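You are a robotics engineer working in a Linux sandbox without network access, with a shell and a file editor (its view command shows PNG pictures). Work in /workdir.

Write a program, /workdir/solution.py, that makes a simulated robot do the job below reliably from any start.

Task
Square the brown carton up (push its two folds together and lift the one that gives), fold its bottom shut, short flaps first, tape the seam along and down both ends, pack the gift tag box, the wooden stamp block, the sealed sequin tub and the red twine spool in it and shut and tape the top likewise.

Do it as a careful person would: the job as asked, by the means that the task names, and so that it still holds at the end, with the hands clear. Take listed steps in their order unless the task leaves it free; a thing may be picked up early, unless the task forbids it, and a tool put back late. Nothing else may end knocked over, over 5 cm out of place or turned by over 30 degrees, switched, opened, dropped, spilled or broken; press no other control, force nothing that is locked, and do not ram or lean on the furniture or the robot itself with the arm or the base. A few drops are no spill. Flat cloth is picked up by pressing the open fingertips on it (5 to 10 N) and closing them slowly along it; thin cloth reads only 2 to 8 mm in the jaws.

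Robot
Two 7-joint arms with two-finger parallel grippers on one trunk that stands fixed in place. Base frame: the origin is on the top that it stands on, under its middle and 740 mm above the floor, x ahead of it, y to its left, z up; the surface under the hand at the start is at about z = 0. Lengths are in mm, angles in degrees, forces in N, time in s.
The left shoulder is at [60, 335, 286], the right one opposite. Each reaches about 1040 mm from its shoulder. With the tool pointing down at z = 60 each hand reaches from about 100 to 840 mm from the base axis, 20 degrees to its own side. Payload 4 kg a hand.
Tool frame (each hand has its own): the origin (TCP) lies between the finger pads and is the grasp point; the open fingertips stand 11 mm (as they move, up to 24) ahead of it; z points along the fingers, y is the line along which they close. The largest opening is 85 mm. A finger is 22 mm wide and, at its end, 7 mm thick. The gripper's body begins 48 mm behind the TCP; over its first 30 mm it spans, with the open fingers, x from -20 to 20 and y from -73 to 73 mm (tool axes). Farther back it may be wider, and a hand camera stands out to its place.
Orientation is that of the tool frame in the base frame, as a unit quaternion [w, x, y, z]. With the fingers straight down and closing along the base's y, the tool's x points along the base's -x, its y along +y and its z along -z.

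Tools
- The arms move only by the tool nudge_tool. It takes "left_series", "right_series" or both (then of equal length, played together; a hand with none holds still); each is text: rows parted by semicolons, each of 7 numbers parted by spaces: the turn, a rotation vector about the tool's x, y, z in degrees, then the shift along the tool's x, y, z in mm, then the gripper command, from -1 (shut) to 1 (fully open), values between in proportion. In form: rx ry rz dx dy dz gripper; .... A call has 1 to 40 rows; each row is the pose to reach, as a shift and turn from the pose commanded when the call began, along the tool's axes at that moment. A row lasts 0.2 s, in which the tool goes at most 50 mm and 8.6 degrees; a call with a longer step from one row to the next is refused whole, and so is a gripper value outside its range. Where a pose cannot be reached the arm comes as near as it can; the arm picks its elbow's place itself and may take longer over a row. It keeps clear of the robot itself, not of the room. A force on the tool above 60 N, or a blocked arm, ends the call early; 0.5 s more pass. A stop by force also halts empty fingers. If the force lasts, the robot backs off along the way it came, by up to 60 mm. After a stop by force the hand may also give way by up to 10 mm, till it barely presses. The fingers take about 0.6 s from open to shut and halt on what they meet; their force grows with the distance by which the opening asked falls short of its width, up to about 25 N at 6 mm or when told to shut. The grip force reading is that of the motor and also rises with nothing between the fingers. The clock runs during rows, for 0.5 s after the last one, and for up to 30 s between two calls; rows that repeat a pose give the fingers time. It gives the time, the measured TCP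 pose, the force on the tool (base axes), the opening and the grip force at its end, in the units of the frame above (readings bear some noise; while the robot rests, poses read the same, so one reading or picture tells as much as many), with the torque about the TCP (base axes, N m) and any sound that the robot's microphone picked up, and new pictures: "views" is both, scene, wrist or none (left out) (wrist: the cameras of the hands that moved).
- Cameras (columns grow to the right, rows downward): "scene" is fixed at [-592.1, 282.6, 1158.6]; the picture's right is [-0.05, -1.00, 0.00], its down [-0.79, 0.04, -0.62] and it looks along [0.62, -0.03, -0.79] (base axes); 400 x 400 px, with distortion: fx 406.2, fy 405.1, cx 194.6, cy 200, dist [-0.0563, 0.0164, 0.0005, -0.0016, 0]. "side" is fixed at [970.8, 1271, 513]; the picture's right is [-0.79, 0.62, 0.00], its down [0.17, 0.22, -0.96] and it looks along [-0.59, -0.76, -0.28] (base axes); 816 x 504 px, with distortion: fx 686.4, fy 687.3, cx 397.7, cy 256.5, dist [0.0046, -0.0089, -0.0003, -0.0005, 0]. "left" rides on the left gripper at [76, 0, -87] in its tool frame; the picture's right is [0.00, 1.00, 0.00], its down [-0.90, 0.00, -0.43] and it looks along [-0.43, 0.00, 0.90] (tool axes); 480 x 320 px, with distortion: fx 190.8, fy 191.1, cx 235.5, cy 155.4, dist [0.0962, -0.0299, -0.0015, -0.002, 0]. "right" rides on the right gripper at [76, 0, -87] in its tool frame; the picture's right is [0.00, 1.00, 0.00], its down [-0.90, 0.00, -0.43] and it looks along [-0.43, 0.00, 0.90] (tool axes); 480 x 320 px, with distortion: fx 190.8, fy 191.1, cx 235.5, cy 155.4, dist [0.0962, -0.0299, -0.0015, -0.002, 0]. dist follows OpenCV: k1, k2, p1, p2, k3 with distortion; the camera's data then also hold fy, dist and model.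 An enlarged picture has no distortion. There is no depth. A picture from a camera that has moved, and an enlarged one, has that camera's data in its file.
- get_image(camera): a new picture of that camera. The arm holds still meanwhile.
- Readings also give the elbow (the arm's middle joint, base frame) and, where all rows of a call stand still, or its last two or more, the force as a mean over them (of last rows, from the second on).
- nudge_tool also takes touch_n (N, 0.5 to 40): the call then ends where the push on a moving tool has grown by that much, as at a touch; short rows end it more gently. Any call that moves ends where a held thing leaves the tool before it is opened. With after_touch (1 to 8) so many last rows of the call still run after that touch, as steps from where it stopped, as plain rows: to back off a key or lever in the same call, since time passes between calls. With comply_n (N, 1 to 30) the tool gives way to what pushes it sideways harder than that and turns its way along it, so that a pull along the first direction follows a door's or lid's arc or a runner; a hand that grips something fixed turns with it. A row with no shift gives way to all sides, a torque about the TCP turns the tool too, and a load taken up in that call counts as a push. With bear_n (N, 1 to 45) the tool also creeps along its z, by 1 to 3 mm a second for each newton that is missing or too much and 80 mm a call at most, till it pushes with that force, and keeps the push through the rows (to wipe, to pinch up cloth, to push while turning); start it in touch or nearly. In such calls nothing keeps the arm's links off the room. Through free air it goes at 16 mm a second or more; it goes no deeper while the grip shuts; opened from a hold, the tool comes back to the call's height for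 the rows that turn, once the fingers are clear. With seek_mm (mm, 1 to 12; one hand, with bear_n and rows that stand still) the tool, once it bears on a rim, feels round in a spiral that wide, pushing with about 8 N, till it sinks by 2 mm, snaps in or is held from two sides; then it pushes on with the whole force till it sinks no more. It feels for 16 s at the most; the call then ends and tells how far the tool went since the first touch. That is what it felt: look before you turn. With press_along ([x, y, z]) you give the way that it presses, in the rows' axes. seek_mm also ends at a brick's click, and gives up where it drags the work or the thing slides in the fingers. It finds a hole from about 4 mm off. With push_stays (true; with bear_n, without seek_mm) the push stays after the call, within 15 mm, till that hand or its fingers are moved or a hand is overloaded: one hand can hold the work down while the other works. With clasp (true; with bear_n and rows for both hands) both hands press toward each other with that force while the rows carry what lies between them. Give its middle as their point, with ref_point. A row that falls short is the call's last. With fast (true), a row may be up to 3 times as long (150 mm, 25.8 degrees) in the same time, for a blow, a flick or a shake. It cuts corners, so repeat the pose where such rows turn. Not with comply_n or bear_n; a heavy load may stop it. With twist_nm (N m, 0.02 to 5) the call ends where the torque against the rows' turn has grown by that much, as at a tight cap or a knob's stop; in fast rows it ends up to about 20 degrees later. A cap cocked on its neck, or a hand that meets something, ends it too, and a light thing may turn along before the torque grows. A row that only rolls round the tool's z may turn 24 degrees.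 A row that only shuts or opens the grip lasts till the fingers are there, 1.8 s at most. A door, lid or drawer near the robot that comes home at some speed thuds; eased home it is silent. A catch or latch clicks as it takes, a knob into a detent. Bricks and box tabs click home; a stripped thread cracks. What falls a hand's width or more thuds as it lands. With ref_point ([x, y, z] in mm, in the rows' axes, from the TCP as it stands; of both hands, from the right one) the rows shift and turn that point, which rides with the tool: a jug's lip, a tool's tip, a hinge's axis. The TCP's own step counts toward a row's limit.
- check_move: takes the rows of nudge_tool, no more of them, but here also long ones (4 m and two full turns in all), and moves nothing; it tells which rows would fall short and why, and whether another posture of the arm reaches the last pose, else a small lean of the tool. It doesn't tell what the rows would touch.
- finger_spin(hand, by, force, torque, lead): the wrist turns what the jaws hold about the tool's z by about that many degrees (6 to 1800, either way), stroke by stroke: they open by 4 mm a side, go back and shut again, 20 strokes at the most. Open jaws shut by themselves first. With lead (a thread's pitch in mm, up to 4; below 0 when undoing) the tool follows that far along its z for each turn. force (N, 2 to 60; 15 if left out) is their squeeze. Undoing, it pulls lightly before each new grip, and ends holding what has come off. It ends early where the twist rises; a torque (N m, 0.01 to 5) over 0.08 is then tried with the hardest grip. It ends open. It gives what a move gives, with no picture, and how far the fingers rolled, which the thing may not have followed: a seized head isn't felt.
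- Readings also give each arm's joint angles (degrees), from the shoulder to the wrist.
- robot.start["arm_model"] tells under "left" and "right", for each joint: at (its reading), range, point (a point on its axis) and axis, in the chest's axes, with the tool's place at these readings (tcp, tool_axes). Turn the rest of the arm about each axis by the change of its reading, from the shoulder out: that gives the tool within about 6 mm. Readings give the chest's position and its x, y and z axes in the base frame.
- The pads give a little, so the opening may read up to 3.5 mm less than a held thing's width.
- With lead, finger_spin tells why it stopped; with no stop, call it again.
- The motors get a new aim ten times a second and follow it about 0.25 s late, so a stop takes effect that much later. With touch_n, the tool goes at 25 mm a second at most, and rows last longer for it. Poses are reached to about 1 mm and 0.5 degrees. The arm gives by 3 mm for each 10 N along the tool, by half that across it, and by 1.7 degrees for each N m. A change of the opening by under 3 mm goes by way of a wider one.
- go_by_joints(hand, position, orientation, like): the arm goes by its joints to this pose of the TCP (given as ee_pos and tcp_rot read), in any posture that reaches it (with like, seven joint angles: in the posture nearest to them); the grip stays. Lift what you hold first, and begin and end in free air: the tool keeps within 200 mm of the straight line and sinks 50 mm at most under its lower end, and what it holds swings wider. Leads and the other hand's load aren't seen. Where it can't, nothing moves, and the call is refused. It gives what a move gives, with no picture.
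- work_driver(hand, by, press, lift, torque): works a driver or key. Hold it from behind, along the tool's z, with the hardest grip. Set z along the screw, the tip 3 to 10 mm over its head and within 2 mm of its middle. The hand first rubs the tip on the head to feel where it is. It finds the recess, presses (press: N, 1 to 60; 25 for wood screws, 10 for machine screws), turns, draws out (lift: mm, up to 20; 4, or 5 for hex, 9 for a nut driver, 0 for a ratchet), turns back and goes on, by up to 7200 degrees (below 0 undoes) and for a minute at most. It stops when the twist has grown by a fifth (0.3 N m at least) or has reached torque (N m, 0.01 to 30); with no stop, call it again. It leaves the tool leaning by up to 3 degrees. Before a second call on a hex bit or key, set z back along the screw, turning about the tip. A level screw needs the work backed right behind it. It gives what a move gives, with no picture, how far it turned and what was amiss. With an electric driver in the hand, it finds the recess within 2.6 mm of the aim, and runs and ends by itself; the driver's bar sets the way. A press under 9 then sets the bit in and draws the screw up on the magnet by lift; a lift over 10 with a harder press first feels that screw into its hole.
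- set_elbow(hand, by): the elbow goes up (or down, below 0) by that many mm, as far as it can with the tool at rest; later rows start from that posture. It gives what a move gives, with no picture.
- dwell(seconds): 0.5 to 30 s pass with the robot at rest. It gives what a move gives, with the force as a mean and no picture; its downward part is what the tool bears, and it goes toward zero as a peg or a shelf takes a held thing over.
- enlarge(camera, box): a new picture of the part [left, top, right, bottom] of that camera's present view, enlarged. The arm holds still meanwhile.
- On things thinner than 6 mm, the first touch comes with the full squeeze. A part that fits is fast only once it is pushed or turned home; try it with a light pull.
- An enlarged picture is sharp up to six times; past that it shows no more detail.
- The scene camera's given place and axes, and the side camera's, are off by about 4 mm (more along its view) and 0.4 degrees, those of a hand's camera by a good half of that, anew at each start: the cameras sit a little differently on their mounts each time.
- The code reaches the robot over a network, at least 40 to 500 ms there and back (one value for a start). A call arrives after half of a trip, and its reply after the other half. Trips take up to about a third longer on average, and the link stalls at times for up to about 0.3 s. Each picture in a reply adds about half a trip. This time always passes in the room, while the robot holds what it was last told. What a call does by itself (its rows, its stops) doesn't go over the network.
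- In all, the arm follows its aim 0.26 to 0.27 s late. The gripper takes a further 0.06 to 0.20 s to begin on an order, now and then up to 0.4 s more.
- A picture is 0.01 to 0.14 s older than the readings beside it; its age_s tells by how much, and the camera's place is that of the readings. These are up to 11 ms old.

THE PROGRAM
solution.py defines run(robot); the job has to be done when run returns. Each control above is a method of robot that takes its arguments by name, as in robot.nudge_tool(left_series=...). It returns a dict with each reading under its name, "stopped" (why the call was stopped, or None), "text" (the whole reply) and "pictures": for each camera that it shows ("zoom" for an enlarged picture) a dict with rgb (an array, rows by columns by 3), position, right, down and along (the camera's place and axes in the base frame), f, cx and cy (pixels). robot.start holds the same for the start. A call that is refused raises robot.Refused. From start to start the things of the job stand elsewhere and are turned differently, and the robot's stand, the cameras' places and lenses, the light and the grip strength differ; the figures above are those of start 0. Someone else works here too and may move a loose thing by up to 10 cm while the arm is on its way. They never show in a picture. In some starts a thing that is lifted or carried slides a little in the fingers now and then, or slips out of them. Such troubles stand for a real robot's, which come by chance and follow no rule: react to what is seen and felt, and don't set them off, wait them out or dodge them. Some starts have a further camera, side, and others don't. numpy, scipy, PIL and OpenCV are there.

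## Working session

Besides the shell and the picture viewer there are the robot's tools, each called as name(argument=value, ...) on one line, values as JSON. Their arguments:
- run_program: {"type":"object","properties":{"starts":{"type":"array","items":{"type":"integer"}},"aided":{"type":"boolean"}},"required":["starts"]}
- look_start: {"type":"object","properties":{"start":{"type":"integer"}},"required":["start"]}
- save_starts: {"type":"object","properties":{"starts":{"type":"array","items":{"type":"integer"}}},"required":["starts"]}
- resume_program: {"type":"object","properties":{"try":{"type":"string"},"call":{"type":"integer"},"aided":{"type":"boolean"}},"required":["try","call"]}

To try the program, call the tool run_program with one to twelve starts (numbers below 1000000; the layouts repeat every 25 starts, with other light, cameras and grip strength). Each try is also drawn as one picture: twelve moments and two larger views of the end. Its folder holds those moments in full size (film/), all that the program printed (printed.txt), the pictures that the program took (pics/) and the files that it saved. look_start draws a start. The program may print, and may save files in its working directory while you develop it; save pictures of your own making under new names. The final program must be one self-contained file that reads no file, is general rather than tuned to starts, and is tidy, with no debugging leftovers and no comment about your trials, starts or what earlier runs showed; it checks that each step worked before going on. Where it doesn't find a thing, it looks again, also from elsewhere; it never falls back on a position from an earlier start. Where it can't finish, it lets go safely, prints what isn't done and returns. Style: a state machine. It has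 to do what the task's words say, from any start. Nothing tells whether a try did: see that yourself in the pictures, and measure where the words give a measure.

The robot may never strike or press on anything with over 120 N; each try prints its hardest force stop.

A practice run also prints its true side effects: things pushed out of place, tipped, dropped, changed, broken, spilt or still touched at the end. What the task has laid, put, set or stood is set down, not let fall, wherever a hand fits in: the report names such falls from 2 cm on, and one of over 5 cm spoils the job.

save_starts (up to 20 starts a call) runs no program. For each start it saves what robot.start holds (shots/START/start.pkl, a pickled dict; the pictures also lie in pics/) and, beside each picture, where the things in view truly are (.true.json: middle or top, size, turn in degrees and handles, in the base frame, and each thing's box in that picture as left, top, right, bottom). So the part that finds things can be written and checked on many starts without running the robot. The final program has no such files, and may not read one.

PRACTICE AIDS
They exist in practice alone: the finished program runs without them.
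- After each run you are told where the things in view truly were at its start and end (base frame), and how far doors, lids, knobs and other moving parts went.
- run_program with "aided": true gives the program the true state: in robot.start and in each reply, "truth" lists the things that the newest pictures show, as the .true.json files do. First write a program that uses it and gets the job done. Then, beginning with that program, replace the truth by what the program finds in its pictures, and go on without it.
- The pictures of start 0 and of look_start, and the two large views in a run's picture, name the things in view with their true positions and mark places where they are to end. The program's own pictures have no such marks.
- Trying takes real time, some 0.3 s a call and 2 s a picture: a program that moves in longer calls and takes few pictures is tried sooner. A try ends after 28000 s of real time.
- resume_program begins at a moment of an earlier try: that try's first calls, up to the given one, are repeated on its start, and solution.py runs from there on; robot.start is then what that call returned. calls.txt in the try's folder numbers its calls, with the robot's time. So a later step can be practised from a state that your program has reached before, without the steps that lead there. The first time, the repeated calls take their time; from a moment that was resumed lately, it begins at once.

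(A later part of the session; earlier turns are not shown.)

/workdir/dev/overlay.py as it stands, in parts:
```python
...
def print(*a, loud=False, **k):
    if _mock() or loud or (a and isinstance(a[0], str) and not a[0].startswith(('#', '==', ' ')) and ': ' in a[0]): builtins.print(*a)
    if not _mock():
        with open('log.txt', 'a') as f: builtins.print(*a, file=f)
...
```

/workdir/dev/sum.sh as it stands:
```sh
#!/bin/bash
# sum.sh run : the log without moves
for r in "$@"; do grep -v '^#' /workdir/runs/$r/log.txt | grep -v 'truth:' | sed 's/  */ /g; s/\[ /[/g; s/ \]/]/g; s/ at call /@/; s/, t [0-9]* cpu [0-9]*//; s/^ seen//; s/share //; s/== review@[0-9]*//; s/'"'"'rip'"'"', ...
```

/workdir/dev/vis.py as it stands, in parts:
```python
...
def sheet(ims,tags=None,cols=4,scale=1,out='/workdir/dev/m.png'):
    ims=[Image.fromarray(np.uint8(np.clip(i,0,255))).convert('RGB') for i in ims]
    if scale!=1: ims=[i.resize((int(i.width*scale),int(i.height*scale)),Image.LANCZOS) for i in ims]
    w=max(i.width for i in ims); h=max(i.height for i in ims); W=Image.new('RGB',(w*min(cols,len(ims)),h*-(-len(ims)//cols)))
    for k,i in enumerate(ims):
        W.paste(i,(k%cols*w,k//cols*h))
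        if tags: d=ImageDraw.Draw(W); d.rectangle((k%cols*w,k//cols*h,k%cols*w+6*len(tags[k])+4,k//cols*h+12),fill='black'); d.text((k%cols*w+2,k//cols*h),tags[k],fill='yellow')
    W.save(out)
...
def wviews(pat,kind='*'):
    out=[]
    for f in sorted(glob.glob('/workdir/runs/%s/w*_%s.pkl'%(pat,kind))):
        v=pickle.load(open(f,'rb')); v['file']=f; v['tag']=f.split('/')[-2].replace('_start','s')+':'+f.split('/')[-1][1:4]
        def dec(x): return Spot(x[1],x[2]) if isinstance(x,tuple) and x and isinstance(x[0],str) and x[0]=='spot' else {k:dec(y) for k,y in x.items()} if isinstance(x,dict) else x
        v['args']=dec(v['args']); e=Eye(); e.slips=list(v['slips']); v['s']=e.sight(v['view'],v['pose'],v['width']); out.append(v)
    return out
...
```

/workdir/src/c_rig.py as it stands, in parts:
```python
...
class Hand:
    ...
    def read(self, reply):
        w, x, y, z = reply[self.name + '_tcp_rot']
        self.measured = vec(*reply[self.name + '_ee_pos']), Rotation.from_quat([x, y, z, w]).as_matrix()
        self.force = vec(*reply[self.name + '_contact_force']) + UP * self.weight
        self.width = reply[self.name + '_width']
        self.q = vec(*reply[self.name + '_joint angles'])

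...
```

run_program(starts=[101,113,122,108,114,115,116,117,118,119,120,121], aided=true)

```text
start 101: the program ran to its end; ended at 1337 s after 498 calls; force stops 0; side effects: none; picture: runs/071_start101/film.png
truly, at the start (base frame, mm): brown carton middle [158.0, 198.0, 2.0], turned -152.0 degrees; gift tag box middle [536.0, 421.0, 20.0], turned -93.0 degrees; brown carton inside top [137.0, 237.0, 79.0], turned -152.0 degrees; wooden stamp block middle [372.0, 485.0, 16.0], turned -100.0 degrees; sealed sequin tub middle [367.0, 392.0, 29.0], turned -96.0 degrees; red twine spool middle [450.0, 421.0, 34.0], turned 84.0 degrees; order tray middle [446.0, 431.0, 5.0], turned -96.0 degrees; carton leaflet middle [313.0, -52.0, 133.0], turned -124.0 degrees; brown carton left bottom flap middle [150.0, 289.0, 8.0], turned to 0.0 degrees (shut 90.0, open 0.0); brown carton left wall middle [189.0, 214.0, 8.0], turned to 2.0 degrees (shut 90.0, open 0.0)
truly, at the end (base frame, mm): brown carton middle [264.0, 138.0, 52.0], turned -138.0 degrees; gift tag box middle [247.0, 225.0, 23.0], turned 42.0 degrees; brown carton inside top [213.0, 196.0, 8.0], turned -138.0 degrees; wooden stamp block middle [252.0, 230.0, 51.0], turned 132.0 degrees; sealed sequin tub middle [147.0, 138.0, 32.0], turned -107.0 degrees; red twine spool middle [189.0, 174.0, 36.0], turned 72.0 degrees; order tray middle [441.0, 427.0, 5.0], turned -97.0 degrees; brown carton left top flap middle [267.0, 242.0, 99.0], turned to 89.9 degrees (shut 90.0, open 0.0); brown carton left wall middle [295.0, 268.0, 52.0], turned to 87.7 degrees (shut 90.0, open 0.0); brown carton back top flap middle [183.0, 221.0, 103.0], turned to 90.2 degrees (shut 90.0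, open 0.0); brown carton front top flap middle [239.0, 167.0, 103.0], turned to 90.3 degrees (shut 90.0, open 0.0); brown carton left bottom flap middle [267.0, 242.0, 5.0], turned to 89.7 degrees (shut 90.0, open 0.0); brown carton back wall middle [158.0, 249.0, 52.0], turned to 92.3 degrees (shut 90.0, open 0.0); teal tape gun middle [-113.0, -82.0, 29.0], turned -45.0 degrees; brown carton back bottom flap middle [183.0, 221.0, 2.0], turned to 90.0 degrees (shut 90.0, open 0.0); brown carton front bottom flap middle [239.0, 167.0, 2.0], turned to 90.0 degrees (shut 90.0, open 0.0)
truly, parts that move: brown carton left bottom flap turns from 90 (shut) to 0 (open) degrees: 0 at the start, 0 to 136.1 on the way, 89.7 at the end; brown carton left wall turns from 90 (shut) to 0 (open) degrees: 2 at the start, 2 to 135.1 on the way, 87.7 at the end; brown carton left top flap turns from 90 (shut) to 0 (open) degrees: 0 at the start, 0 to 112.3 on the way, 89.9 at the end; brown carton front top flap turns from 90 (shut) to 0 (open) degrees: 0 at the start, -0.1 to 90.3 on the way, 90.3 at the end; brown carton back top flap turns from 90 (shut) to 0 (open) degrees: 0 at the start, -2.6 to 90.3 on the way, 90.2 at the end; brown carton front bottom flap turns from 90 (shut) to 0 (open) degrees: 0 at the start, 0 to 90.3 on the way, 90 at the end; brown carton back wall turns from 90 (shut) to 0 (open) degrees: 178 at the start, 45 to 178 on the way, 92.3 at the end; brown carton back bottom flap turns from 90 (shut) to 0 (open) degrees: 0 at the start, 0 to 90.4 on the way, 90 at the end
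== over at call 498, t 1337 finish MB 506 cpu 199

start 113: the program ran to its end; ended at 1069 s after 462 calls; force stops 0; side effects: none; picture: runs/071_start113/film.png
truly, at the start (base frame, mm): brown carton middle [113.0, 198.0, 2.0], turned -135.0 degrees; gift tag box middle [307.0, 579.0, 20.0], turned 48.0 degrees; brown carton inside top [82.0, 230.0, 79.0], turned -135.0 degrees; wooden stamp block middle [396.0, 427.0, 16.0], turned 41.0 degrees; sealed sequin tub middle [458.0, 497.0, 29.0], turned 45.0 degrees; red twine spool middle [375.0, 526.0, 34.0], turned -135.0 degrees; carton leaflet middle [325.0, -14.0, 133.0], turned -135.0 degrees; order tray middle [371.0, 515.0, 5.0], turned 45.0 degrees
truly, at the end (base frame, mm): brown carton middle [350.0, 196.0, 52.0], turned -138.0 degrees; gift tag box middle [335.0, 287.0, 23.0], turned 42.0 degrees; brown carton inside top [299.0, 253.0, 8.0], turned -138.0 degrees; wooden stamp block middle [338.0, 288.0, 51.0], turned 42.0 degrees; sealed sequin tub middle [233.0, 193.0, 32.0], turned 40.0 degrees; red twine spool middle [274.0, 235.0, 36.0], turned -138.0 degrees; brown carton right top flap middle [241.0, 203.0, 99.0], turned to 90.0 degrees (shut 90.0, open 0.0); brown carton front top flap middle [325.0, 224.0, 103.0], turned to 90.3 degrees (shut 90.0, open 0.0); brown carton back top flap middle [268.0, 278.0, 103.0], turned to 90.2 degrees (shut 90.0, open 0.0); brown carton right wall middle [213.0, 176.0, 52.0], turned to 87.4 degrees (shut 90.0, open 0.0); brown carton left top flap middle [352.0, 299.0, 99.0], turned to 90.0 degrees (shut 90.0, open 0.0); brown carton back wall middle [243.0, 306.0, 52.0], turned to 92.6 degrees (shut 90.0, open 0.0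); carton leaflet middle [325.0, -14.0, 133.0], turned -135.0 degrees; order tray middle [364.0, 515.0, 5.0], turned 45.0 degrees; brown carton front bottom flap middle [325.0, 224.0, 2.0], turned to 90.0 degrees (shut 90.0, open 0.0); brown carton back bottom flap middle [268.0, 278.0, 2.0], turned to 90.0 degrees (shut 90.0, open 0.0)
truly, parts that move: brown carton left top flap turns from 90 (shut) to 0 (open) degrees: 0 at the start, 0 to 110.8 on the way, 90 at the end; brown carton left wall turns from 90 (shut) to 0 (open) degrees: 2 at the start, 2 to 135.1 on the way, 87.4 at the end; brown carton front top flap turns from 90 (shut) to 0 (open) degrees: 0 at the start, -0.6 to 90.3 on the way, 90.3 at the end; brown carton left bottom flap turns from 90 (shut) to 0 (open) degrees: 0 at the start, 0 to 131.7 on the way, 89.7 at the end; brown carton back top flap turns from 90 (shut) to 0 (open) degrees: 0 at the start, -2.5 to 90.3 on the way, 90.2 at the end; brown carton back wall turns from 90 (shut) to 0 (open) degrees: 178 at the start, 45 to 178 on the way, 92.6 at the end; brown carton front bottom flap turns from 90 (shut) to 0 (open) degrees: 0 at the start, 0 to 90.1 on the way, 90 at the end; brown carton back bottom flap turns from 90 (shut) to 0 (open) degrees: 0 at the start, -0.9 to 90.3 on the way, 90 at the end
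== over at call 462, t 1069 finish MB 302 cpu 87

start 122: the program ran to its end; ended at 1883 s after 725 calls; force stops 0; side effects: order tray was pushed out of place; picture: runs/071_start122/film.png
truly, at the start (base frame, mm): brown carton middle [69.0, 178.0, 2.0], turned -135.0 degrees; gift tag box middle [413.0, 431.0, 20.0], turned -124.0 degrees; brown carton inside top [37.0, 209.0, 79.0], turned -135.0 degrees; wooden stamp block middle [304.0, 569.0, 16.0], turned -131.0 degrees; sealed sequin tub middle [252.0, 491.0, 29.0], turned -127.0 degrees; red twine spool middle [339.0, 474.0, 34.0], turned 53.0 degrees; carton leaflet middle [309.0, -20.0, 133.0], turned -117.0 degrees; order tray middle [341.0, 485.0, 5.0], turned -127.0 degrees
truly, at the end (base frame, mm): brown carton middle [378.0, 219.0, 52.0], turned -139.0 degrees; gift tag box middle [364.0, 309.0, 23.0], turned -139.0 degrees; brown carton inside top [328.0, 277.0, 8.0], turned -139.0 degrees; wooden stamp block middle [366.0, 311.0, 51.0], turned 131.0 degrees; sealed sequin tub middle [261.0, 220.0, 32.0], turned -110.0 degrees; red twine spool middle [304.0, 255.0, 37.0], turned 39.0 degrees; brown carton left top flap middle [383.0, 322.0, 99.0], turned to 90.0 degrees (shut 90.0, open 0.0); brown carton front top flap middle [354.0, 248.0, 103.0], turned to 90.3 degrees (shut 90.0, open 0.0); brown carton left wall middle [411.0, 348.0, 52.0], turned to 87.4 degrees (shut 90.0, open 0.0); order tray middle [580.0, 186.0, 5.0], turned -127.0 degrees; brown carton back top flap middle [298.0, 302.0, 103.0], turned to 90.2 degrees (shut 90.0, open 0.0); brown carton right top flap middle [269.0, 228.0, 99.0], turned to 90.0 degrees (shut 90.0, open 0.0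); brown carton left bottom flap middle [383.0, 322.0, 5.0], turned to 89.7 degrees (shut 90.0, open 0.0); teal tape gun middle [-75.0, 179.0, 49.0], turned -27.0 degrees; brown carton front bottom flap middle [354.0, 248.0, 2.0], turned to 90.1 degrees (shut 90.0, open 0.0); brown carton right wall middle [241.0, 202.0, 52.0], turned to 87.4 degrees (shut 90.0, open 0.0)
truly, parts that move: brown carton left wall turns from 90 (shut) to 0 (open) degrees: 2 at the start, 2 to 135.1 on the way, 87.4 at the end; brown carton left top flap turns from 90 (shut) to 0 (open) degrees: 0 at the start, 0 to 112.5 on the way, 90 at the end; brown carton front top flap turns from 90 (shut) to 0 (open) degrees: 0 at the start, -0.2 to 90.3 on the way, 90.3 at the end; brown carton left bottom flap turns from 90 (shut) to 0 (open) degrees: 0 at the start, 0 to 132.3 on the way, 89.7 at the end; brown carton front bottom flap turns from 90 (shut) to 0 (open) degrees: 0 at the start, 0 to 90.1 on the way, 90.1 at the end; brown carton back wall turns from 90 (shut) to 0 (open) degrees: 178 at the start, 45 to 178 on the way, 92.6 at the end; brown carton back top flap turns from 90 (shut) to 0 (open) degrees: 0 at the start, -3 to 90.4 on the way, 90.2 at the end; brown carton back bottom flap turns from 90 (shut) to 0 (open) degrees: 0 at the start, 0 to 90.3 on the way, 90 at the end
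check_tape: the tape is not seen all along the top seam and down its ends
take_gun: the load slipped out of the fingers
hold_seam: the load slipped out of the fingers
seek_gun: cannot find the tape gun
seek_gun: cannot find the tape gun
== over at call 725, t 1882 recover MB 492 cpu 385

start 108: the program ran to its end; ended at 1467 s after 606 calls; force stops 0; side effects: none; picture: runs/071_start108/film.png
truly, at the start (base frame, mm): brown carton middle [111.0, 192.0, 2.0], turned -133.0 degrees; gift tag box middle [288.0, 459.0, 20.0], turned 130.0 degrees; brown carton inside top [79.0, 223.0, 79.0], turned -133.0 degrees; wooden stamp block middle [451.0, 526.0, 16.0], turned 123.0 degrees; sealed sequin tub middle [391.0, 597.0, 29.0], turned 127.0 degrees; red twine spool middle [350.0, 518.0, 34.0], turned -53.0 degrees; order tray middle [360.0, 513.0, 5.0], turned 127.0 degrees; carton leaflet middle [321.0, 36.0, 133.0], turned -137.0 degrees
truly, at the end (base frame, mm): brown carton middle [279.0, 177.0, 52.0], turned -136.0 degrees; gift tag box middle [261.0, 263.0, 23.0], turned 44.0 degrees; brown carton inside top [225.0, 232.0, 8.0], turned -136.0 degrees; wooden stamp block middle [267.0, 267.0, 51.0], turned 134.0 degrees; sealed sequin tub middle [165.0, 171.0, 32.0], turned 136.0 degrees; red twine spool middle [203.0, 209.0, 36.0], turned -45.0 degrees; brown carton front top flap middle [252.0, 205.0, 103.0], turned to 90.2 degrees (shut 90.0, open 0.0); brown carton back top flap middle [194.0, 256.0, 103.0], turned to 90.0 degrees (shut 90.0, open 0.0); brown carton right top flap middle [170.0, 180.0, 99.0], turned to 89.9 degrees (shut 90.0, open 0.0); brown carton left top flap middle [277.0, 281.0, 99.0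], turned to 89.9 degrees (shut 90.0, open 0.0); brown carton right wall middle [144.0, 152.0, 52.0], turned to 87.8 degrees (shut 90.0, open 0.0); brown carton back wall middle [168.0, 283.0, 52.0], turned to 92.2 degrees (shut 90.0, open 0.0); brown carton left wall middle [303.0, 309.0, 52.0], turned to 87.8 degrees (shut 90.0, open 0.0); carton leaflet middle [337.0, 24.0, 133.0], turned -137.0 degrees; brown carton front bottom flap middle [252.0, 205.0, 2.0], turned to 90.0 degrees (shut 90.0, open 0.0); order tray middle [361.0, 509.0, 5.0], turned 127.0 degrees
truly, parts that move: brown carton left top flap turns from 90 (shut) to 0 (open) degrees: 0 at the start, 0 to 112.9 on the way, 89.9 at the end; brown carton left wall turns from 90 (shut) to 0 (open) degrees: 2 at the start, 2 to 135.1 on the way, 87.8 at the end; brown carton front top flap turns from 90 (shut) to 0 (open) degrees: 0 at the start, 0 to 90.3 on the way, 90.2 at the end; brown carton left bottom flap turns from 90 (shut) to 0 (open) degrees: 0 at the start, 0 to 136.1 on the way, 89.7 at the end; brown carton back top flap turns from 90 (shut) to 0 (open) degrees: 0 at the start, -3.9 to 90.3 on the way, 90 at the end; brown carton front bottom flap turns from 90 (shut) to 0 (open) degrees: 0 at the start, 0 to 90.3 on the way, 90 at the end; brown carton back wall turns from 90 (shut) to 0 (open) degrees: 178 at the start, 45 to 178 on the way, 92.2 at the end; brown carton back bottom flap turns from 90 (shut) to 0 (open) degrees: 0 at the start, 0 to 90.4 on the way, 90 at the end
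check_tape: the tape is not seen all along the top seam and down its ends
== over at call 606, t 1467 finish MB 555 cpu 160

start 114: the program ran to its end; ended at 999 s after 439 calls; force stops 0; side effects: none; picture: runs/071_start114/film.png
truly, at the start (base frame, mm): brown carton middle [155.0, 193.0, 2.0], turned -120.0 degrees; gift tag box middle [474.0, 425.0, 20.0], turned -146.0 degrees; brown carton inside top [116.0, 216.0, 79.0], turned -120.0 degrees; wooden stamp block middle [425.0, 594.0, 16.0], turned -153.0 degrees; sealed sequin tub middle [348.0, 542.0, 29.0], turned -149.0 degrees; red twine spool middle [421.0, 493.0, 34.0], turned 31.0 degrees; carton leaflet middle [367.0, -6.0, 133.0], turned -126.0 degrees; order tray middle [427.0, 502.0, 5.0], turned -149.0 degrees; brown carton back top flap middle [156.0, 19.0, 11.0], turned to 0.0 degrees (shut 90.0, open 0.0)
truly, at the end (base frame, mm): brown carton middle [352.0, 194.0, 52.0], turned -138.0 degrees; gift tag box middle [334.0, 282.0, 23.0], turned -138.0 degrees; brown carton inside top [301.0, 251.0, 8.0], turned -138.0 degrees; wooden stamp block middle [340.0, 286.0, 51.0], turned 132.0 degrees; sealed sequin tub middle [238.0, 193.0, 32.0], turned -108.0 degrees; red twine spool middle [277.0, 229.0, 36.0], turned 43.0 degrees; brown carton right top flap middle [242.0, 201.0, 99.0], turned to 90.0 degrees (shut 90.0, open 0.0); brown carton back top flap middle [270.0, 276.0, 103.0], turned to 90.2 degrees (shut 90.0, open 0.0); brown carton front top flap middle [326.0, 223.0, 103.0], turned to 90.3 degrees (shut 90.0, open 0.0); brown carton right wall middle [215.0, 174.0, 52.0], turned to 87.4 degrees (shut 90.0, open 0.0); brown carton left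 top flap middle [354.0, 297.0, 99.0], turned to 90.0 degrees (shut 90.0, open 0.0); brown carton back wall middle [244.0, 304.0, 52.0], turned to 92.6 degrees (shut 90.0, open 0.0); order tray middle [424.0, 505.0, 5.0], turned -149.0 degrees; brown carton back bottom flap middle [270.0, 276.0, 2.0], turned to 90.0 degrees (shut 90.0, open 0.0); brown carton front bottom flap middle [326.0, 223.0, 2.0], turned to 90.0 degrees (shut 90.0, open 0.0); brown carton left wall middle [381.0, 324.0, 52.0], turned to 87.4 degrees (shut 90.0, open 0.0)
truly, parts that move: brown carton back top flap turns from 90 (shut) to 0 (open) degrees: 0 at the start, -1.5 to 90.3 on the way, 90.2 at the end; brown carton left top flap turns from 90 (shut) to 0 (open) degrees: 0 at the start, 0 to 112.7 on the way, 90 at the end; brown carton front top flap turns from 90 (shut) to 0 (open) degrees: 0 at the start, -0.1 to 90.3 on the way, 90.3 at the end; brown carton left wall turns from 90 (shut) to 0 (open) degrees: 2 at the start, 2 to 135.1 on the way, 87.4 at the end; brown carton back wall turns from 90 (shut) to 0 (open) degrees: 178 at the start, 45 to 178 on the way, 92.6 at the end; brown carton left bottom flap turns from 90 (shut) to 0 (open) degrees: 0 at the start, 0 to 136 on the way, 89.7 at the end; brown carton front bottom flap turns from 90 (shut) to 0 (open) degrees: 0 at the start, 0 to 90.3 on the way, 90 at the end; brown carton back bottom flap turns from 90 (shut) to 0 (open) degrees: 0 at the start, -0.5 to 90.3 on the way, 90 at the end
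== over at call 439, t 999 finish MB 270 cpu 92

start 115: the program ran to its end; ended at 1087 s after 467 calls; force stops 0; side effects: none; picture: runs/071_start115/film.png
truly, at the start (base frame, mm): brown carton middle [113.0, 198.0, 2.0], turned -135.0 degrees; gift tag box middle [388.0, 410.0, 20.0], turned 44.0 degrees; brown carton inside top [82.0, 230.0, 79.0], turned -135.0 degrees; wooden stamp block middle [465.0, 252.0, 16.0], turned 37.0 degrees; sealed sequin tub middle [532.0, 317.0, 29.0], turned 41.0 degrees; red twine spool middle [451.0, 353.0, 34.0], turned -139.0 degrees; carton leaflet middle [325.0, -14.0, 133.0], turned -135.0 degrees; order tray middle [447.0, 342.0, 5.0], turned 41.0 degrees
truly, at the end (base frame, mm): brown carton middle [308.0, 149.0, 52.0], turned -137.0 degrees; gift tag box middle [288.0, 237.0, 23.0], turned 43.0 degrees; brown carton inside top [256.0, 206.0, 8.0], turned -137.0 degrees; wooden stamp block middle [295.0, 244.0, 51.0], turned 43.0 degrees; sealed sequin tub middle [190.0, 146.0, 32.0], turned -16.0 degrees; red twine spool middle [231.0, 184.0, 36.0], turned -138.0 degrees; brown carton left top flap middle [309.0, 252.0, 99.0], turned to 90.0 degrees (shut 90.0, open 0.0); brown carton left wall middle [335.0, 280.0, 52.0], turned to 87.4 degrees (shut 90.0, open 0.0); carton leaflet middle [325.0, -14.0, 133.0], turned -135.0 degrees; order tray middle [445.0, 338.0, 5.0], turned 41.0 degrees; brown carton front top flap middle [282.0, 177.0, 103.0], turned to 90.3 degrees (shut 90.0, open 0.0); brown carton back top flap middle [225.0, 229.0, 103.0], turned to 90.1 degrees (shut 90.0, open 0.0); brown carton left bottom flap middle [309.0, 252.0, 5.0], turned to 89.7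 degrees (shut 90.0, open 0.0); brown carton back wall middle [199.0, 257.0, 52.0], turned to 92.6 degrees (shut 90.0, open 0.0); brown carton right top flap middle [198.0, 154.0, 99.0], turned to 90.0 degrees (shut 90.0, open 0.0); brown carton front bottom flap middle [282.0, 177.0, 2.0], turned to 90.0 degrees (shut 90.0, open 0.0)
truly, parts that move: brown carton left top flap turns from 90 (shut) to 0 (open) degrees: 0 at the start, 0 to 114.7 on the way, 90 at the end; brown carton front top flap turns from 90 (shut) to 0 (open) degrees: 0 at the start, -0.3 to 90.3 on the way, 90.3 at the end; brown carton left wall turns from 90 (shut) to 0 (open) degrees: 2 at the start, 2 to 135.1 on the way, 87.4 at the end; brown carton left bottom flap turns from 90 (shut) to 0 (open) degrees: 0 at the start, 0 to 129.8 on the way, 89.7 at the end; brown carton back top flap turns from 90 (shut) to 0 (open) degrees: 0 at the start, -3.2 to 90.3 on the way, 90.1 at the end; brown carton back wall turns from 90 (shut) to 0 (open) degrees: 178 at the start, 45 to 178 on the way, 92.6 at the end; brown carton front bottom flap turns from 90 (shut) to 0 (open) degrees: 0 at the start, 0 to 90.3 on the way, 90 at the end; brown carton back bottom flap turns from 90 (shut) to 0 (open) degrees: 0 at the start, 0 to 90.3 on the way, 90 at the end
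== over at call 467, t 1087 finish MB 351 cpu 104

start 116: the program ran to its end; ended at 1337 s after 517 calls; force stops 0; side effects: none; picture: runs/071_start116/film.png
truly, at the start (base frame, mm): brown carton middle [101.0, 151.0, 2.0], turned -147.0 degrees; gift tag box middle [472.0, 479.0, 20.0], turned -65.0 degrees; brown carton inside top [76.0, 189.0, 79.0], turned -147.0 degrees; wooden stamp block middle [297.0, 459.0, 16.0], turned -72.0 degrees; sealed sequin tub middle [336.0, 374.0, 29.0], turned -68.0 degrees; red twine spool middle [397.0, 439.0, 34.0], turned 112.0 degrees; carton leaflet middle [293.0, -38.0, 133.0], turned -122.0 degrees; order tray middle [388.0, 446.0, 5.0], turned -68.0 degrees
truly, at the end (base frame, mm): brown carton middle [264.0, 113.0, 52.0], turned -138.0 degrees; gift tag box middle [244.0, 205.0, 23.0], turned 43.0 degrees; brown carton inside top [212.0, 170.0, 8.0], turned -138.0 degrees; wooden stamp block middle [248.0, 204.0, 51.0], turned -137.0 degrees; sealed sequin tub middle [145.0, 110.0, 32.0], turned -47.0 degrees; red twine spool middle [188.0, 151.0, 36.0], turned 131.0 degrees; order tray middle [380.0, 438.0, 5.0], turned -68.0 degrees; brown carton left top flap middle [265.0, 216.0, 99.0], turned to 89.9 degrees (shut 90.0, open 0.0); brown carton left wall middle [292.0, 243.0, 52.0], turned to 87.4 degrees (shut 90.0, open 0.0); teal tape gun middle [-152.0, -108.0, 29.0], turned -36.0 degrees; brown carton back top flap middle [181.0, 194.0, 103.0], turned to 90.0 degrees (shut 90.0, open 0.0); brown carton front top flap middle [238.0, 142.0, 103.0], turned to 90.2 degrees (shut 90.0, open 0.0); brown carton left bottom flap middle [265.0, 216.0, 5.0], turned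 to 89.7 degrees (shut 90.0, open 0.0); brown carton back wall middle [155.0, 222.0, 52.0], turned to 92.6 degrees (shut 90.0, open 0.0)
truly, parts that move: brown carton left wall turns from 90 (shut) to 0 (open) degrees: 2 at the start, 2 to 135.1 on the way, 87.4 at the end; brown carton left top flap turns from 90 (shut) to 0 (open) degrees: 0 at the start, 0 to 116 on the way, 89.9 at the end; brown carton front top flap turns from 90 (shut) to 0 (open) degrees: 0 at the start, -0.8 to 90.4 on the way, 90.2 at the end; brown carton left bottom flap turns from 90 (shut) to 0 (open) degrees: 0 at the start, 0 to 131.7 on the way, 89.7 at the end; brown carton front bottom flap turns from 90 (shut) to 0 (open) degrees: 0 at the start, 0 to 90.4 on the way, 90 at the end; brown carton back bottom flap turns from 90 (shut) to 0 (open) degrees: 0 at the start, 0 to 90.3 on the way, 90 at the end; brown carton right bottom flap turns from 90 (shut) to 0 (open) degrees: -0 at the start, -0 to 135.2 on the way, 89.7 at the end; brown carton back wall turns from 90 (shut) to 0 (open) degrees: 178 at the start, 45 to 178 on the way, 92.6 at the end
place_flat: no free way for the right arm
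== over at call 517, t 1336 finish MB 563 cpu 191

start 117: the program ran to its end; ended at 1559 s after 584 calls; force stops 0; side effects: order tray was pushed out of place; picture: runs/071_start117/film.png
truly, at the start (base frame, mm): brown carton middle [113.0, 198.0, 2.0], turned -135.0 degrees; gift tag box middle [449.0, 581.0, 20.0], turned -22.0 degrees; brown carton inside top [82.0, 230.0, 79.0], turned -135.0 degrees; wooden stamp block middle [336.0, 446.0, 16.0], turned -29.0 degrees; sealed sequin tub middle [423.0, 412.0, 29.0], turned -25.0 degrees; red twine spool middle [422.0, 500.0, 34.0], turned 155.0 degrees; carton leaflet middle [325.0, -14.0, 133.0], turned -135.0 degrees; order tray middle [411.0, 500.0, 5.0], turned -25.0 degrees
truly, at the end (base frame, mm): brown carton middle [376.0, 219.0, 52.0], turned -139.0 degrees; gift tag box middle [358.0, 306.0, 23.0], turned 41.0 degrees; brown carton inside top [325.0, 277.0, 8.0], turned -139.0 degrees; wooden stamp block middle [367.0, 310.0, 51.0], turned -139.0 degrees; sealed sequin tub middle [262.0, 219.0, 32.0], turned -19.0 degrees; red twine spool middle [299.0, 255.0, 37.0], turned 161.0 degrees; order tray middle [611.0, 299.0, 5.0], turned -25.0 degrees; brown carton front top flap middle [356.0, 242.0, 126.0], turned to 53.0 degrees (shut 90.0, open 0.0); brown carton left top flap middle [380.0, 322.0, 100.0], turned to 88.8 degrees (shut 90.0, open 0.0); brown carton left wall middle [407.0, 349.0, 52.0], turned to 87.5 degrees (shut 90.0, open 0.0); teal tape gun middle [-273.0, -68.0, 27.0], turned -104.0 degrees; brown carton back top flap middle [290.0, 308.0, 126.0], turned to 52.2 degrees (shut 90.0, open 0.0); brown carton left bottom flap middle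 [380.0, 322.0, 5.0], turned to 89.7 degrees (shut 90.0, open 0.0); brown carton front bottom flap middle [351.0, 248.0, 2.0], turned to 90.0 degrees (shut 90.0, open 0.0); brown carton right top flap middle [266.0, 228.0, 100.0], turned to 88.7 degrees (shut 90.0, open 0.0); brown carton back wall middle [270.0, 331.0, 52.0], turned to 92.5 degrees (shut 90.0, open 0.0)
truly, parts that move: brown carton left top flap turns from 90 (shut) to 0 (open) degrees: 0 at the start, 0 to 112 on the way, 88.8 at the end; brown carton left wall turns from 90 (shut) to 0 (open) degrees: 2 at the start, 2 to 135.1 on the way, 87.5 at the end; brown carton front top flap turns from 90 (shut) to 0 (open) degrees: 0 at the start, 0 to 90.3 on the way, 53 at the end; brown carton left bottom flap turns from 90 (shut) to 0 (open) degrees: 0 at the start, 0 to 129.7 on the way, 89.7 at the end; brown carton back top flap turns from 90 (shut) to 0 (open) degrees: 0 at the start, -4 to 90.3 on the way, 52.2 at the end; brown carton back wall turns from 90 (shut) to 0 (open) degrees: 178 at the start, 45 to 178 on the way, 92.5 at the end; brown carton front bottom flap turns from 90 (shut) to 0 (open) degrees: 0 at the start, 0 to 90.3 on the way, 90 at the end; brown carton back bottom flap turns from 90 (shut) to 0 (open) degrees: 0 at the start, 0 to 90.3 on the way, 90 at the end
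hold_seam: the load slipped out of the fingers
seek_gun: cannot find the tape gun
seek_gun: cannot find the tape gun
seek_gun: cannot find the tape gun
== over at call 584, t 1558 recover MB 547 cpu 330

start 118: the program ran to its end; ended at 310 s after 126 calls; force stops 0; side effects: order tray was pushed out of place; picture: runs/071_start118/film.png
truly, at the start (base frame, mm): gift tag box middle [350.0, 473.0, 20.0], turned 152.0 degrees; brown carton inside top [102.0, 197.0, 79.0], turned -160.0 degrees; wooden stamp block middle [476.0, 596.0, 16.0], turned 145.0 degrees; sealed sequin tub middle [393.0, 639.0, 29.0], turned 149.0 degrees; red twine spool middle [385.0, 551.0, 34.0], turned -31.0 degrees; carton leaflet middle [332.0, -55.0, 133.0], turned -137.0 degrees; order tray middle [396.0, 550.0, 5.0], turned 149.0 degrees
truly, at the end (base frame, mm): brown carton middle [250.0, 209.0, 2.0], turned -124.0 degrees; gift tag box middle [577.0, 189.0, 20.0], turned 152.0 degrees; brown carton inside top [213.0, 234.0, 79.0], turned -124.0 degrees; wooden stamp block middle [705.0, 310.0, 16.0], turned 145.0 degrees; sealed sequin tub middle [622.0, 354.0, 29.0], turned 148.0 degrees; red twine spool middle [613.0, 266.0, 34.0], turned -32.0 degrees; brown carton right wall middle [179.0, 105.0, 77.0], turned to 79.5 degrees (shut 90.0, open 0.0); brown carton left wall middle [305.0, 290.0, 78.0], turned to 79.5 degrees (shut 90.0, open 0.0); brown carton right bottom flap middle [109.0, 153.0, 77.0], turned to 0.0 degrees (shut 90.0, open 0.0); brown carton right top flap middle [249.0, 57.0, 77.0], turned to -0.0 degrees (shut 90.0, open 0.0); brown carton left bottom flap middle [235.0, 338.0, 78.0], turned to -0.0 degrees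 (shut 90.0, open 0.0); brown carton left top flap middle [375.0, 242.0, 78.0], turned to 0.0 degrees (shut 90.0, open 0.0); brown carton back wall middle [235.0, 186.0, 153.0], turned to 100.5 degrees (shut 90.0, open 0.0); brown carton back bottom flap middle [161.0, 237.0, 153.0], turned to 0.0 degrees (shut 90.0, open 0.0); brown carton back top flap middle [308.0, 136.0, 153.0], turned to 0.2 degrees (shut 90.0, open 0.0); brown carton front bottom flap middle [176.0, 259.0, 2.0], turned to 1.1 degrees (shut 90.0, open 0.0)
truly, parts that move: brown carton left wall turns from 90 (shut) to 0 (open) degrees: 2 at the start, 2 to 135.1 on the way, 79.5 at the end; brown carton left top flap turns from 90 (shut) to 0 (open) degrees: 0 at the start, 0 to 0 on the way, 0 at the end; brown carton left bottom flap turns from 90 (shut) to 0 (open) degrees: 0 at the start, 0 to 0 on the way, -0 at the end; brown carton front top flap turns from 90 (shut) to 0 (open) degrees: 0 at the start, 0 to 0.7 on the way, 0.7 at the end; brown carton front bottom flap turns from 90 (shut) to 0 (open) degrees: 0 at the start, 0 to 1.3 on the way, 1.1 at the end; brown carton back wall turns from 90 (shut) to 0 (open) degrees: 178 at the start, 45 to 178 on the way, 100.5 at the end; brown carton back top flap turns from 90 (shut) to 0 (open) degrees: 0 at the start, 0 to 0.2 on the way, 0.2 at the end; brown carton right bottom flap turns from 90 (shut) to 0 (open) degrees: -0 at the start, -0 to -0 on the way, 0 at the end
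square_up: the left hand cannot get there
square_up: stopped in row 22 (right hand): the arm was blocked
square_up: stopped in row 22 (right hand): the arm was blocked
square_up: stopped in row 22 (right hand): the arm was blocked
== over at call 126, t 310 recover MB 250 cpu 40

start 119: the program ran to its end; ended at 1067 s after 460 calls; force stops 0; side effects: none; picture: runs/071_start119/film.png
truly, at the start (base frame, mm): brown carton middle [113.0, 198.0, 2.0], turned -135.0 degrees; gift tag box middle [311.0, 314.0, 20.0], turned 179.0 degrees; brown carton inside top [82.0, 230.0, 79.0], turned -135.0 degrees; wooden stamp block middle [368.0, 481.0, 16.0], turned 172.0 degrees; sealed sequin tub middle [275.0, 482.0, 29.0], turned 176.0 degrees; red twine spool middle [307.0, 399.0, 34.0], turned -4.0 degrees; carton leaflet middle [325.0, -14.0, 133.0], turned -135.0 degrees; order tray middle [317.0, 404.0, 5.0], turned 176.0 degrees
truly, at the end (base frame, mm): brown carton middle [224.0, 66.0, 52.0], turned -138.0 degrees; gift tag box middle [208.0, 151.0, 23.0], turned -138.0 degrees; brown carton inside top [172.0, 123.0, 8.0], turned -138.0 degrees; wooden stamp block middle [214.0, 157.0, 51.0], turned 131.0 degrees; sealed sequin tub middle [111.0, 64.0, 32.0], turned 162.0 degrees; red twine spool middle [148.0, 101.0, 37.0], turned -18.0 degrees; order tray middle [324.0, 406.0, 5.0], turned 176.0 degrees; brown carton left top flap middle [226.0, 170.0, 99.0], turned to 90.0 degrees (shut 90.0, open 0.0); brown carton left wall middle [254.0, 197.0, 52.0], turned to 88.1 degrees (shut 90.0, open 0.0); brown carton back top flap middle [143.0, 149.0, 103.0], turned to 90.1 degrees (shut 90.0, open 0.0); brown carton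 left bottom flap middle [226.0, 170.0, 5.0], turned to 89.7 degrees (shut 90.0, open 0.0); brown carton front top flap middle [198.0, 95.0, 103.0], turned to 90.3 degrees (shut 90.0, open 0.0); brown carton back wall middle [118.0, 177.0, 52.0], turned to 91.9 degrees (shut 90.0, open 0.0); teal tape gun middle [-133.0, -75.0, 29.0], turned -44.0 degrees; brown carton back bottom flap middle [143.0, 149.0, 2.0], turned to 90.0 degrees (shut 90.0, open 0.0)
truly, parts that move: brown carton left top flap turns from 90 (shut) to 0 (open) degrees: 0 at the start, 0 to 113.8 on the way, 90 at the end; brown carton left wall turns from 90 (shut) to 0 (open) degrees: 2 at the start, 2 to 135.1 on the way, 88.1 at the end; brown carton front top flap turns from 90 (shut) to 0 (open) degrees: 0 at the start, 0 to 90.3 on the way, 90.3 at the end; brown carton left bottom flap turns from 90 (shut) to 0 (open) degrees: 0 at the start, 0 to 132.6 on the way, 89.7 at the end; brown carton back top flap turns from 90 (shut) to 0 (open) degrees: 0 at the start, -3.3 to 90.3 on the way, 90.1 at the end; brown carton back wall turns from 90 (shut) to 0 (open) degrees: 178 at the start, 45 to 178 on the way, 91.9 at the end; brown carton front bottom flap turns from 90 (shut) to 0 (open) degrees: 0 at the start, 0 to 90.4 on the way, 90 at the end; brown carton back bottom flap turns from 90 (shut) to 0 (open) degrees: 0 at the start, 0 to 90.3 on the way, 90 at the end
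== over at call 460, t 1067 finish MB 312 cpu 111

start 120: the program ran to its end; ended at 1181 s after 465 calls; force stops 0; side effects: none; picture: runs/071_start120/film.png
truly, at the start (base frame, mm): brown carton middle [113.0, 198.0, 2.0], turned -135.0 degrees; gift tag box middle [452.0, 543.0, 20.0], turned -24.0 degrees; brown carton inside top [82.0, 230.0, 79.0], turned -135.0 degrees; wooden stamp block middle [334.0, 413.0, 16.0], turned -31.0 degrees; sealed sequin tub middle [419.0, 374.0, 29.0], turned -27.0 degrees; red twine spool middle [422.0, 463.0, 34.0], turned 153.0 degrees; carton leaflet middle [325.0, -14.0, 133.0], turned -135.0 degrees; order tray middle [411.0, 463.0, 5.0], turned -27.0 degrees
truly, at the end (base frame, mm): brown carton middle [292.0, 136.0, 52.0], turned -139.0 degrees; gift tag box middle [274.0, 224.0, 23.0], turned 41.0 degrees; brown carton inside top [241.0, 194.0, 8.0], turned -139.0 degrees; wooden stamp block middle [286.0, 228.0, 51.0], turned -139.0 degrees; sealed sequin tub middle [177.0, 133.0, 32.0], turned -19.0 degrees; red twine spool middle [215.0, 173.0, 36.0], turned 159.0 degrees; order tray middle [411.0, 458.0, 5.0], turned -27.0 degrees; carton leaflet middle [325.0, -14.0, 133.0], turned -135.0 degrees; brown carton left top flap middle [295.0, 239.0, 99.0], turned to 90.0 degrees (shut 90.0, open 0.0); brown carton left wall middle [323.0, 266.0, 52.0], turned to 87.4 degrees (shut 90.0, open 0.0); brown carton back top flap middle [211.0, 218.0, 103.0], turned to 90.2 degrees (shut 90.0, open 0.0); brown carton left bottom flap middle [295.0, 239.0, 5.0], turned to 89.7 degrees (shut 90.0, open 0.0); brown carton front top flap middle [267.0, 165.0, 103.0], turned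 to 90.3 degrees (shut 90.0, open 0.0); brown carton back wall middle [186.0, 247.0, 52.0], turned to 92.6 degrees (shut 90.0, open 0.0); brown carton back bottom flap middle [211.0, 218.0, 2.0], turned to 90.0 degrees (shut 90.0, open 0.0)
truly, parts that move: brown carton left top flap turns from 90 (shut) to 0 (open) degrees: 0 at the start, 0 to 113.1 on the way, 90 at the end; brown carton front top flap turns from 90 (shut) to 0 (open) degrees: 0 at the start, 0 to 90.3 on the way, 90.3 at the end; brown carton left wall turns from 90 (shut) to 0 (open) degrees: 2 at the start, 2 to 135.1 on the way, 87.4 at the end; brown carton left bottom flap turns from 90 (shut) to 0 (open) degrees: 0 at the start, 0 to 130.6 on the way, 89.7 at the end; brown carton back wall turns from 90 (shut) to 0 (open) degrees: 178 at the start, 45 to 178 on the way, 92.6 at the end; brown carton back top flap turns from 90 (shut) to 0 (open) degrees: 0 at the start, -2.2 to 90.3 on the way, 90.2 at the end; brown carton front bottom flap turns from 90 (shut) to 0 (open) degrees: 0 at the start, 0 to 90.4 on the way, 90 at the end; brown carton back bottom flap turns from 90 (shut) to 0 (open) degrees: 0 at the start, 0 to 90.3 on the way, 90 at the end
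== over at call 465, t 1181 finish MB 544 cpu 129

start 121: the program ran to its end; ended at 1083 s after 466 calls; force stops 0; side effects: none; picture: runs/071_start121/film.png
truly, at the start (base frame, mm): brown carton middle [113.0, 198.0, 2.0], turned -135.0 degrees; gift tag box middle [409.0, 589.0, 20.0], turned -22.0 degrees; brown carton inside top [82.0, 230.0, 79.0], turned -135.0 degrees; wooden stamp block middle [297.0, 453.0, 16.0], turned -29.0 degrees; sealed sequin tub middle [384.0, 419.0, 29.0], turned -25.0 degrees; red twine spool middle [382.0, 507.0, 34.0], turned 155.0 degrees; carton leaflet middle [325.0, -14.0, 133.0], turned -135.0 degrees; order tray middle [371.0, 507.0, 5.0], turned -25.0 degrees
truly, at the end (base frame, mm): brown carton middle [310.0, 153.0, 52.0], turned -137.0 degrees; gift tag box middle [292.0, 240.0, 23.0], turned 42.0 degrees; brown carton inside top [258.0, 210.0, 8.0], turned -137.0 degrees; wooden stamp block middle [299.0, 247.0, 51.0], turned -47.0 degrees; sealed sequin tub middle [194.0, 148.0, 32.0], turned -21.0 degrees; red twine spool middle [233.0, 188.0, 36.0], turned 163.0 degrees; order tray middle [370.0, 498.0, 5.0], turned -24.0 degrees; brown carton left top flap middle [311.0, 256.0, 99.0], turned to 89.9 degrees (shut 90.0, open 0.0); brown carton left wall middle [338.0, 283.0, 52.0], turned to 87.4 degrees (shut 90.0, open 0.0); brown carton back top flap middle [227.0, 234.0, 103.0], turned to 90.1 degrees (shut 90.0, open 0.0); brown carton back wall middle [202.0, 262.0, 52.0], turned to 92.6 degrees (shut 90.0, open 0.0); brown carton left bottom flap middle [311.0, 256.0, 5.0], turned to 89.7 degrees (shut 90.0, open 0.0); brown carton front top flap middle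 [284.0, 181.0, 103.0], turned to 90.3 degrees (shut 90.0, open 0.0); brown carton back bottom flap middle [227.0, 234.0, 2.0], turned to 90.0 degrees (shut 90.0, open 0.0)
truly, parts that move: brown carton left top flap turns from 90 (shut) to 0 (open) degrees: 0 at the start, 0 to 113.3 on the way, 89.9 at the end; brown carton left wall turns from 90 (shut) to 0 (open) degrees: 2 at the start, 2 to 135.1 on the way, 87.4 at the end; brown carton front top flap turns from 90 (shut) to 0 (open) degrees: 0 at the start, 0 to 90.3 on the way, 90.3 at the end; brown carton left bottom flap turns from 90 (shut) to 0 (open) degrees: 0 at the start, 0 to 133 on the way, 89.7 at the end; brown carton back top flap turns from 90 (shut) to 0 (open) degrees: 0 at the start, -2.1 to 90.3 on the way, 90.1 at the end; brown carton back wall turns from 90 (shut) to 0 (open) degrees: 178 at the start, 45 to 178 on the way, 92.6 at the end; brown carton front bottom flap turns from 90 (shut) to 0 (open) degrees: 0 at the start, 0 to 90.3 on the way, 90 at the end; brown carton back bottom flap turns from 90 (shut) to 0 (open) degrees: 0 at the start, 0 to 90.4 on the way, 90 at the end
== over at call 466, t 1083 finish MB 494 cpu 116
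```

```bash
cd /workdir; W=330 dev/sum.sh 071_start122 | tail -16; W=330 dev/sum.sh 071_start117 | tail -10; grep -B3 -A1 'held thing left' runs/071_start1{17,22}/log.txt | grep -v truth | cut -c1-210 | sed 's/runs.071_start//' | grep -B3 -A1 thud
```

```text
hold_seam@443  carton upright [419.7 36.7] yaw 40.4 [78.7 77.8 52.1 52.2] 1.01 n 135 err [-3.8 -0.9 -0.6] tilt 0 
tape@453  in hand [-24.9 -0.1 -24.9] [30.9 -17.9 50.7] wall -114.1370830781795 -105.63703575093474 top -0.11428571428571388 [rrr'rip'] far 114.23105348842644 [rrrrr'snap', rr'rip'] [rrrrr'snap', rrrr'snap'] 
put_gun_down@482  in hand [-24.9 -0.7 -24.1] [32.9 -16.7 49.5] 
check_tape@493  carton upright [422.6 36.] yaw 40.8 [79.4 79.4 89.9 89.6] 0.98 n 144 err [-1.4 -0.7 -0.2] taped 1 [np.False_, np.True_] taped -1 [np.True_, np.True_] check_tape: the tape is not seen all along the top seam and down its ends   carton upright [426.6 37.1] yaw 41.1 [75.8 78.3 89.4 89.9] 0.86 n 200 err [2.5 -1.5 0.1]
take_gun@512  tape gun [-205.3 -165.] yaw -40.2 0.85 n 127 err [4.5 -2. 0.8] take_gun: the load slipped out of the fingers 
recover@522  leaflet [205.8 246.7] yaw 52.2 0.91 n 254 err [1.6 1.4 0.2]   carton upright [424.8 33.4] yaw 41.0 [77.9 78.1 89.3 89.8] 0.85 n 212 err [0.5 2. 0.] 
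seek_gun@531  tape gun [-218.7 -168.1] yaw -36.1 0.82 n 91 err [2.3 -0.6 -0.1]   carton upright [424.7 33.4] yaw 41.2 [78.4 78.7 89.3 89.7] 0.88 n 216 err [0.5 2. 0.2] 
take_gun@546  tape gun [-219.4 -166.1] yaw -35.9 0.81 n 121 err [4.1 -1.5 0.1] 
hold_seam@554  carton upright [422.5 37.3] yaw 41.1 [78. 78.8 90. 89.7] 0.97 n 149 err [-1.4 -2. 0.1] tilt 0 hold_seam: the load slipped out of the fingers 
recover@567  leaflet [205.6 246.7] yaw 52.3 0.88 n 248 err [1.4 1.3 0.3]   carton upright [425.3 33.7] yaw 41.2 [78.2 79.1 89.4 89.7] 0.88 n 218 err [1.1 1.8 0.2] 
seek_gun@573 seek_gun: cannot find the tape gun 
recover@639  leaflet [205.9 246.9] yaw 52.3 0.89 n 233 err [1.7 1.1 0.3]   carton upright [425. 33.7] yaw 41.1 [78.7 78.8 89.4 89.8] 0.87 n 215 err [0.7 1.8 0.1] 
seek_gun@647 seek_gun: cannot find the tape gun 
recover@724 
over@725, t 1882 recover MB 492 cpu 385 

hold_seam@369  carton upright [420.2 34.9] yaw 41.3 [79. 78.7 53.2 52.1] 0.95 n 187 err [-2.6 -1.1 0.3] tilt 0 hold_seam: the load slipped out of the fingers 
recover@373  leaflet [219.4 238.6] yaw 45.1 0.88 n 256 err [-0.5 1.1 0.1]   carton upright [420.4 32.5] yaw 41.0 [78.6 79.4 54.4 54.4] 0.86 n 178 err [-2.5 1.3 -0.] 
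seek_gun@386 seek_gun: cannot find the tape gun 
recover@447  leaflet [219.4 238.4] yaw 45.2 0.88 n 255 err [-0.5 1.3 0.2]   carton upright [420.3 32.4] yaw 41.0 [79.8 78.2 53.2 53.7] 0.86 n 174 err [-2.6 1.4 -0.] 
seek_gun@452 seek_gun: cannot find the tape gun 
recover@525  leaflet [219. 238.4] yaw 45.2 0.88 n 252 err [-0.9 1.3 0.2]   carton upright [420.1 32.4] yaw 41.0 [79.1 78.6 53.8 53.8] 0.86 n 175 err [-2.8 1.4 -0.] 
seek_gun@530 seek_gun: cannot find the tape gun 
recover@583 
over@584, t 1558 recover MB 547 cpu 330 

--
117/log.txt-tilt 0
117/log.txt-#372 t922 n r [405.8 151.1 485.1] F [ 0.1 -0.6 -0.9] w85 [-91 -41 -90  47 127 -94  29]  
117/log.txt:#373 t926 n l [-177.8 -229.7  478. ] F [ 1.4 -2.5  4.9] w0 [ 28 -86 -61  85  -8  66 -44]  heard: thud | stopped in row 9 (left hand): the held thing left the tool heard: thud | stopped
117/log.txt-hold_seam: the load slipped out of the fingers
--
--
122/log.txt-tilt 0
122/log.txt-#566 t1346 n r [379.9 277.2 330.9] F [ 0.4 -1.5  1.3] w85 [-103  -42 -116   58  153  -87   14]  
122/log.txt:#567 t1352 n l [ 75.2 -26.5 371.6] F [0.7 0.1 4.4] w0 [  17  -68  -53  115  -14   68 -154]  heard: thud, thud | stopped in row 23 (left hand): the held thing left the tool heard: thud,
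122/log.txt-hold_seam: the load slipped out of the fingers
```

```bash
cd /workdir; cat > /tmp/b.py <<'EOF'
exec(open('/workdir/dev/vis.py').read())
ims=[];tags=[]
for r,n in (('071_start117',8),('071_start122',8)):
    V=[v for v in wviews(r,'seek_gun') if v['args']['fallen']]
    V=[v for v in V if 'teal tape gun' in v['truth']][:4]
    for v in V:
        t=v['truth']['teal tape gun']; print(v['tag'],t); ims.append(v['view']['rgb']); tags.append(v['tag'])
sheet(ims,tags,cols=4,scale=.8)
EOF
python3 /tmp/b.py | cut -c1-260
```

```text
071s117:390 {'name': 'teal tape gun', 'centre': [-273.0, -68.0, 27.0], 'size': [307.0, 125.0, 58.0], 'yaw': -104.0, 'tilt': 176, 'foot_top_z': [-13.0, 68.0], 'handles': [[-233.0, 18.0, 21.0]]}
071s117:399 {'name': 'teal tape gun', 'centre': [-273.0, -68.0, 27.0], 'size': [307.0, 125.0, 58.0], 'yaw': -104.0, 'tilt': 176, 'foot_top_z': [-13.0, 68.0], 'handles': [[-233.0, 18.0, 21.0]]}
071s117:404 {'name': 'teal tape gun', 'centre': [-273.0, -68.0, 27.0], 'size': [307.0, 125.0, 58.0], 'yaw': -104.0, 'tilt': 176, 'foot_top_z': [-13.0, 68.0], 'handles': [[-233.0, 18.0, 21.0]]}
071s117:406 {'name': 'teal tape gun', 'centre': [-273.0, -68.0, 27.0], 'size': [307.0, 125.0, 58.0], 'yaw': -104.0, 'tilt': 176, 'foot_top_z': [-13.0, 68.0], 'handles': [[-233.0, 18.0, 21.0]]}
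071s122:544 {'name': 'teal tape gun', 'centre': [-189.0, -75.0, 29.0], 'size': [307.0, 125.0, 58.0], 'yaw': -36.0, 'tilt': 0, 'foot_top_z': [0.0, 58.0], 'handles': [[-275.0, -34.0, 29.0]]}
071s122:575 {'name': 'teal tape gun', 'centre': [-75.0, 179.0, 49.0], 'size': [307.0, 125.0, 58.0], 'yaw': -27.0, 'tilt': 90, 'foot_top_z': [-65.0, 163.0], 'handles': [[-158.0, 221.0, 31.0]]}
071s122:582 {'name': 'teal tape gun', 'centre': [-75.0, 179.0, 49.0], 'size': [307.0, 125.0, 58.0], 'yaw': -27.0, 'tilt': 90, 'foot_top_z': [-65.0, 163.0], 'handles': [[-158.0, 221.0, 31.0]]}
071s122:587 {'name': 'teal tape gun', 'centre': [-75.0, 179.0, 49.0], 'size': [307.0, 125.0, 58.0], 'yaw': -27.0, 'tilt': 90, 'foot_top_z': [-65.0, 163.0], 'handles': [[-158.0, 221.0, 31.0]]}
```

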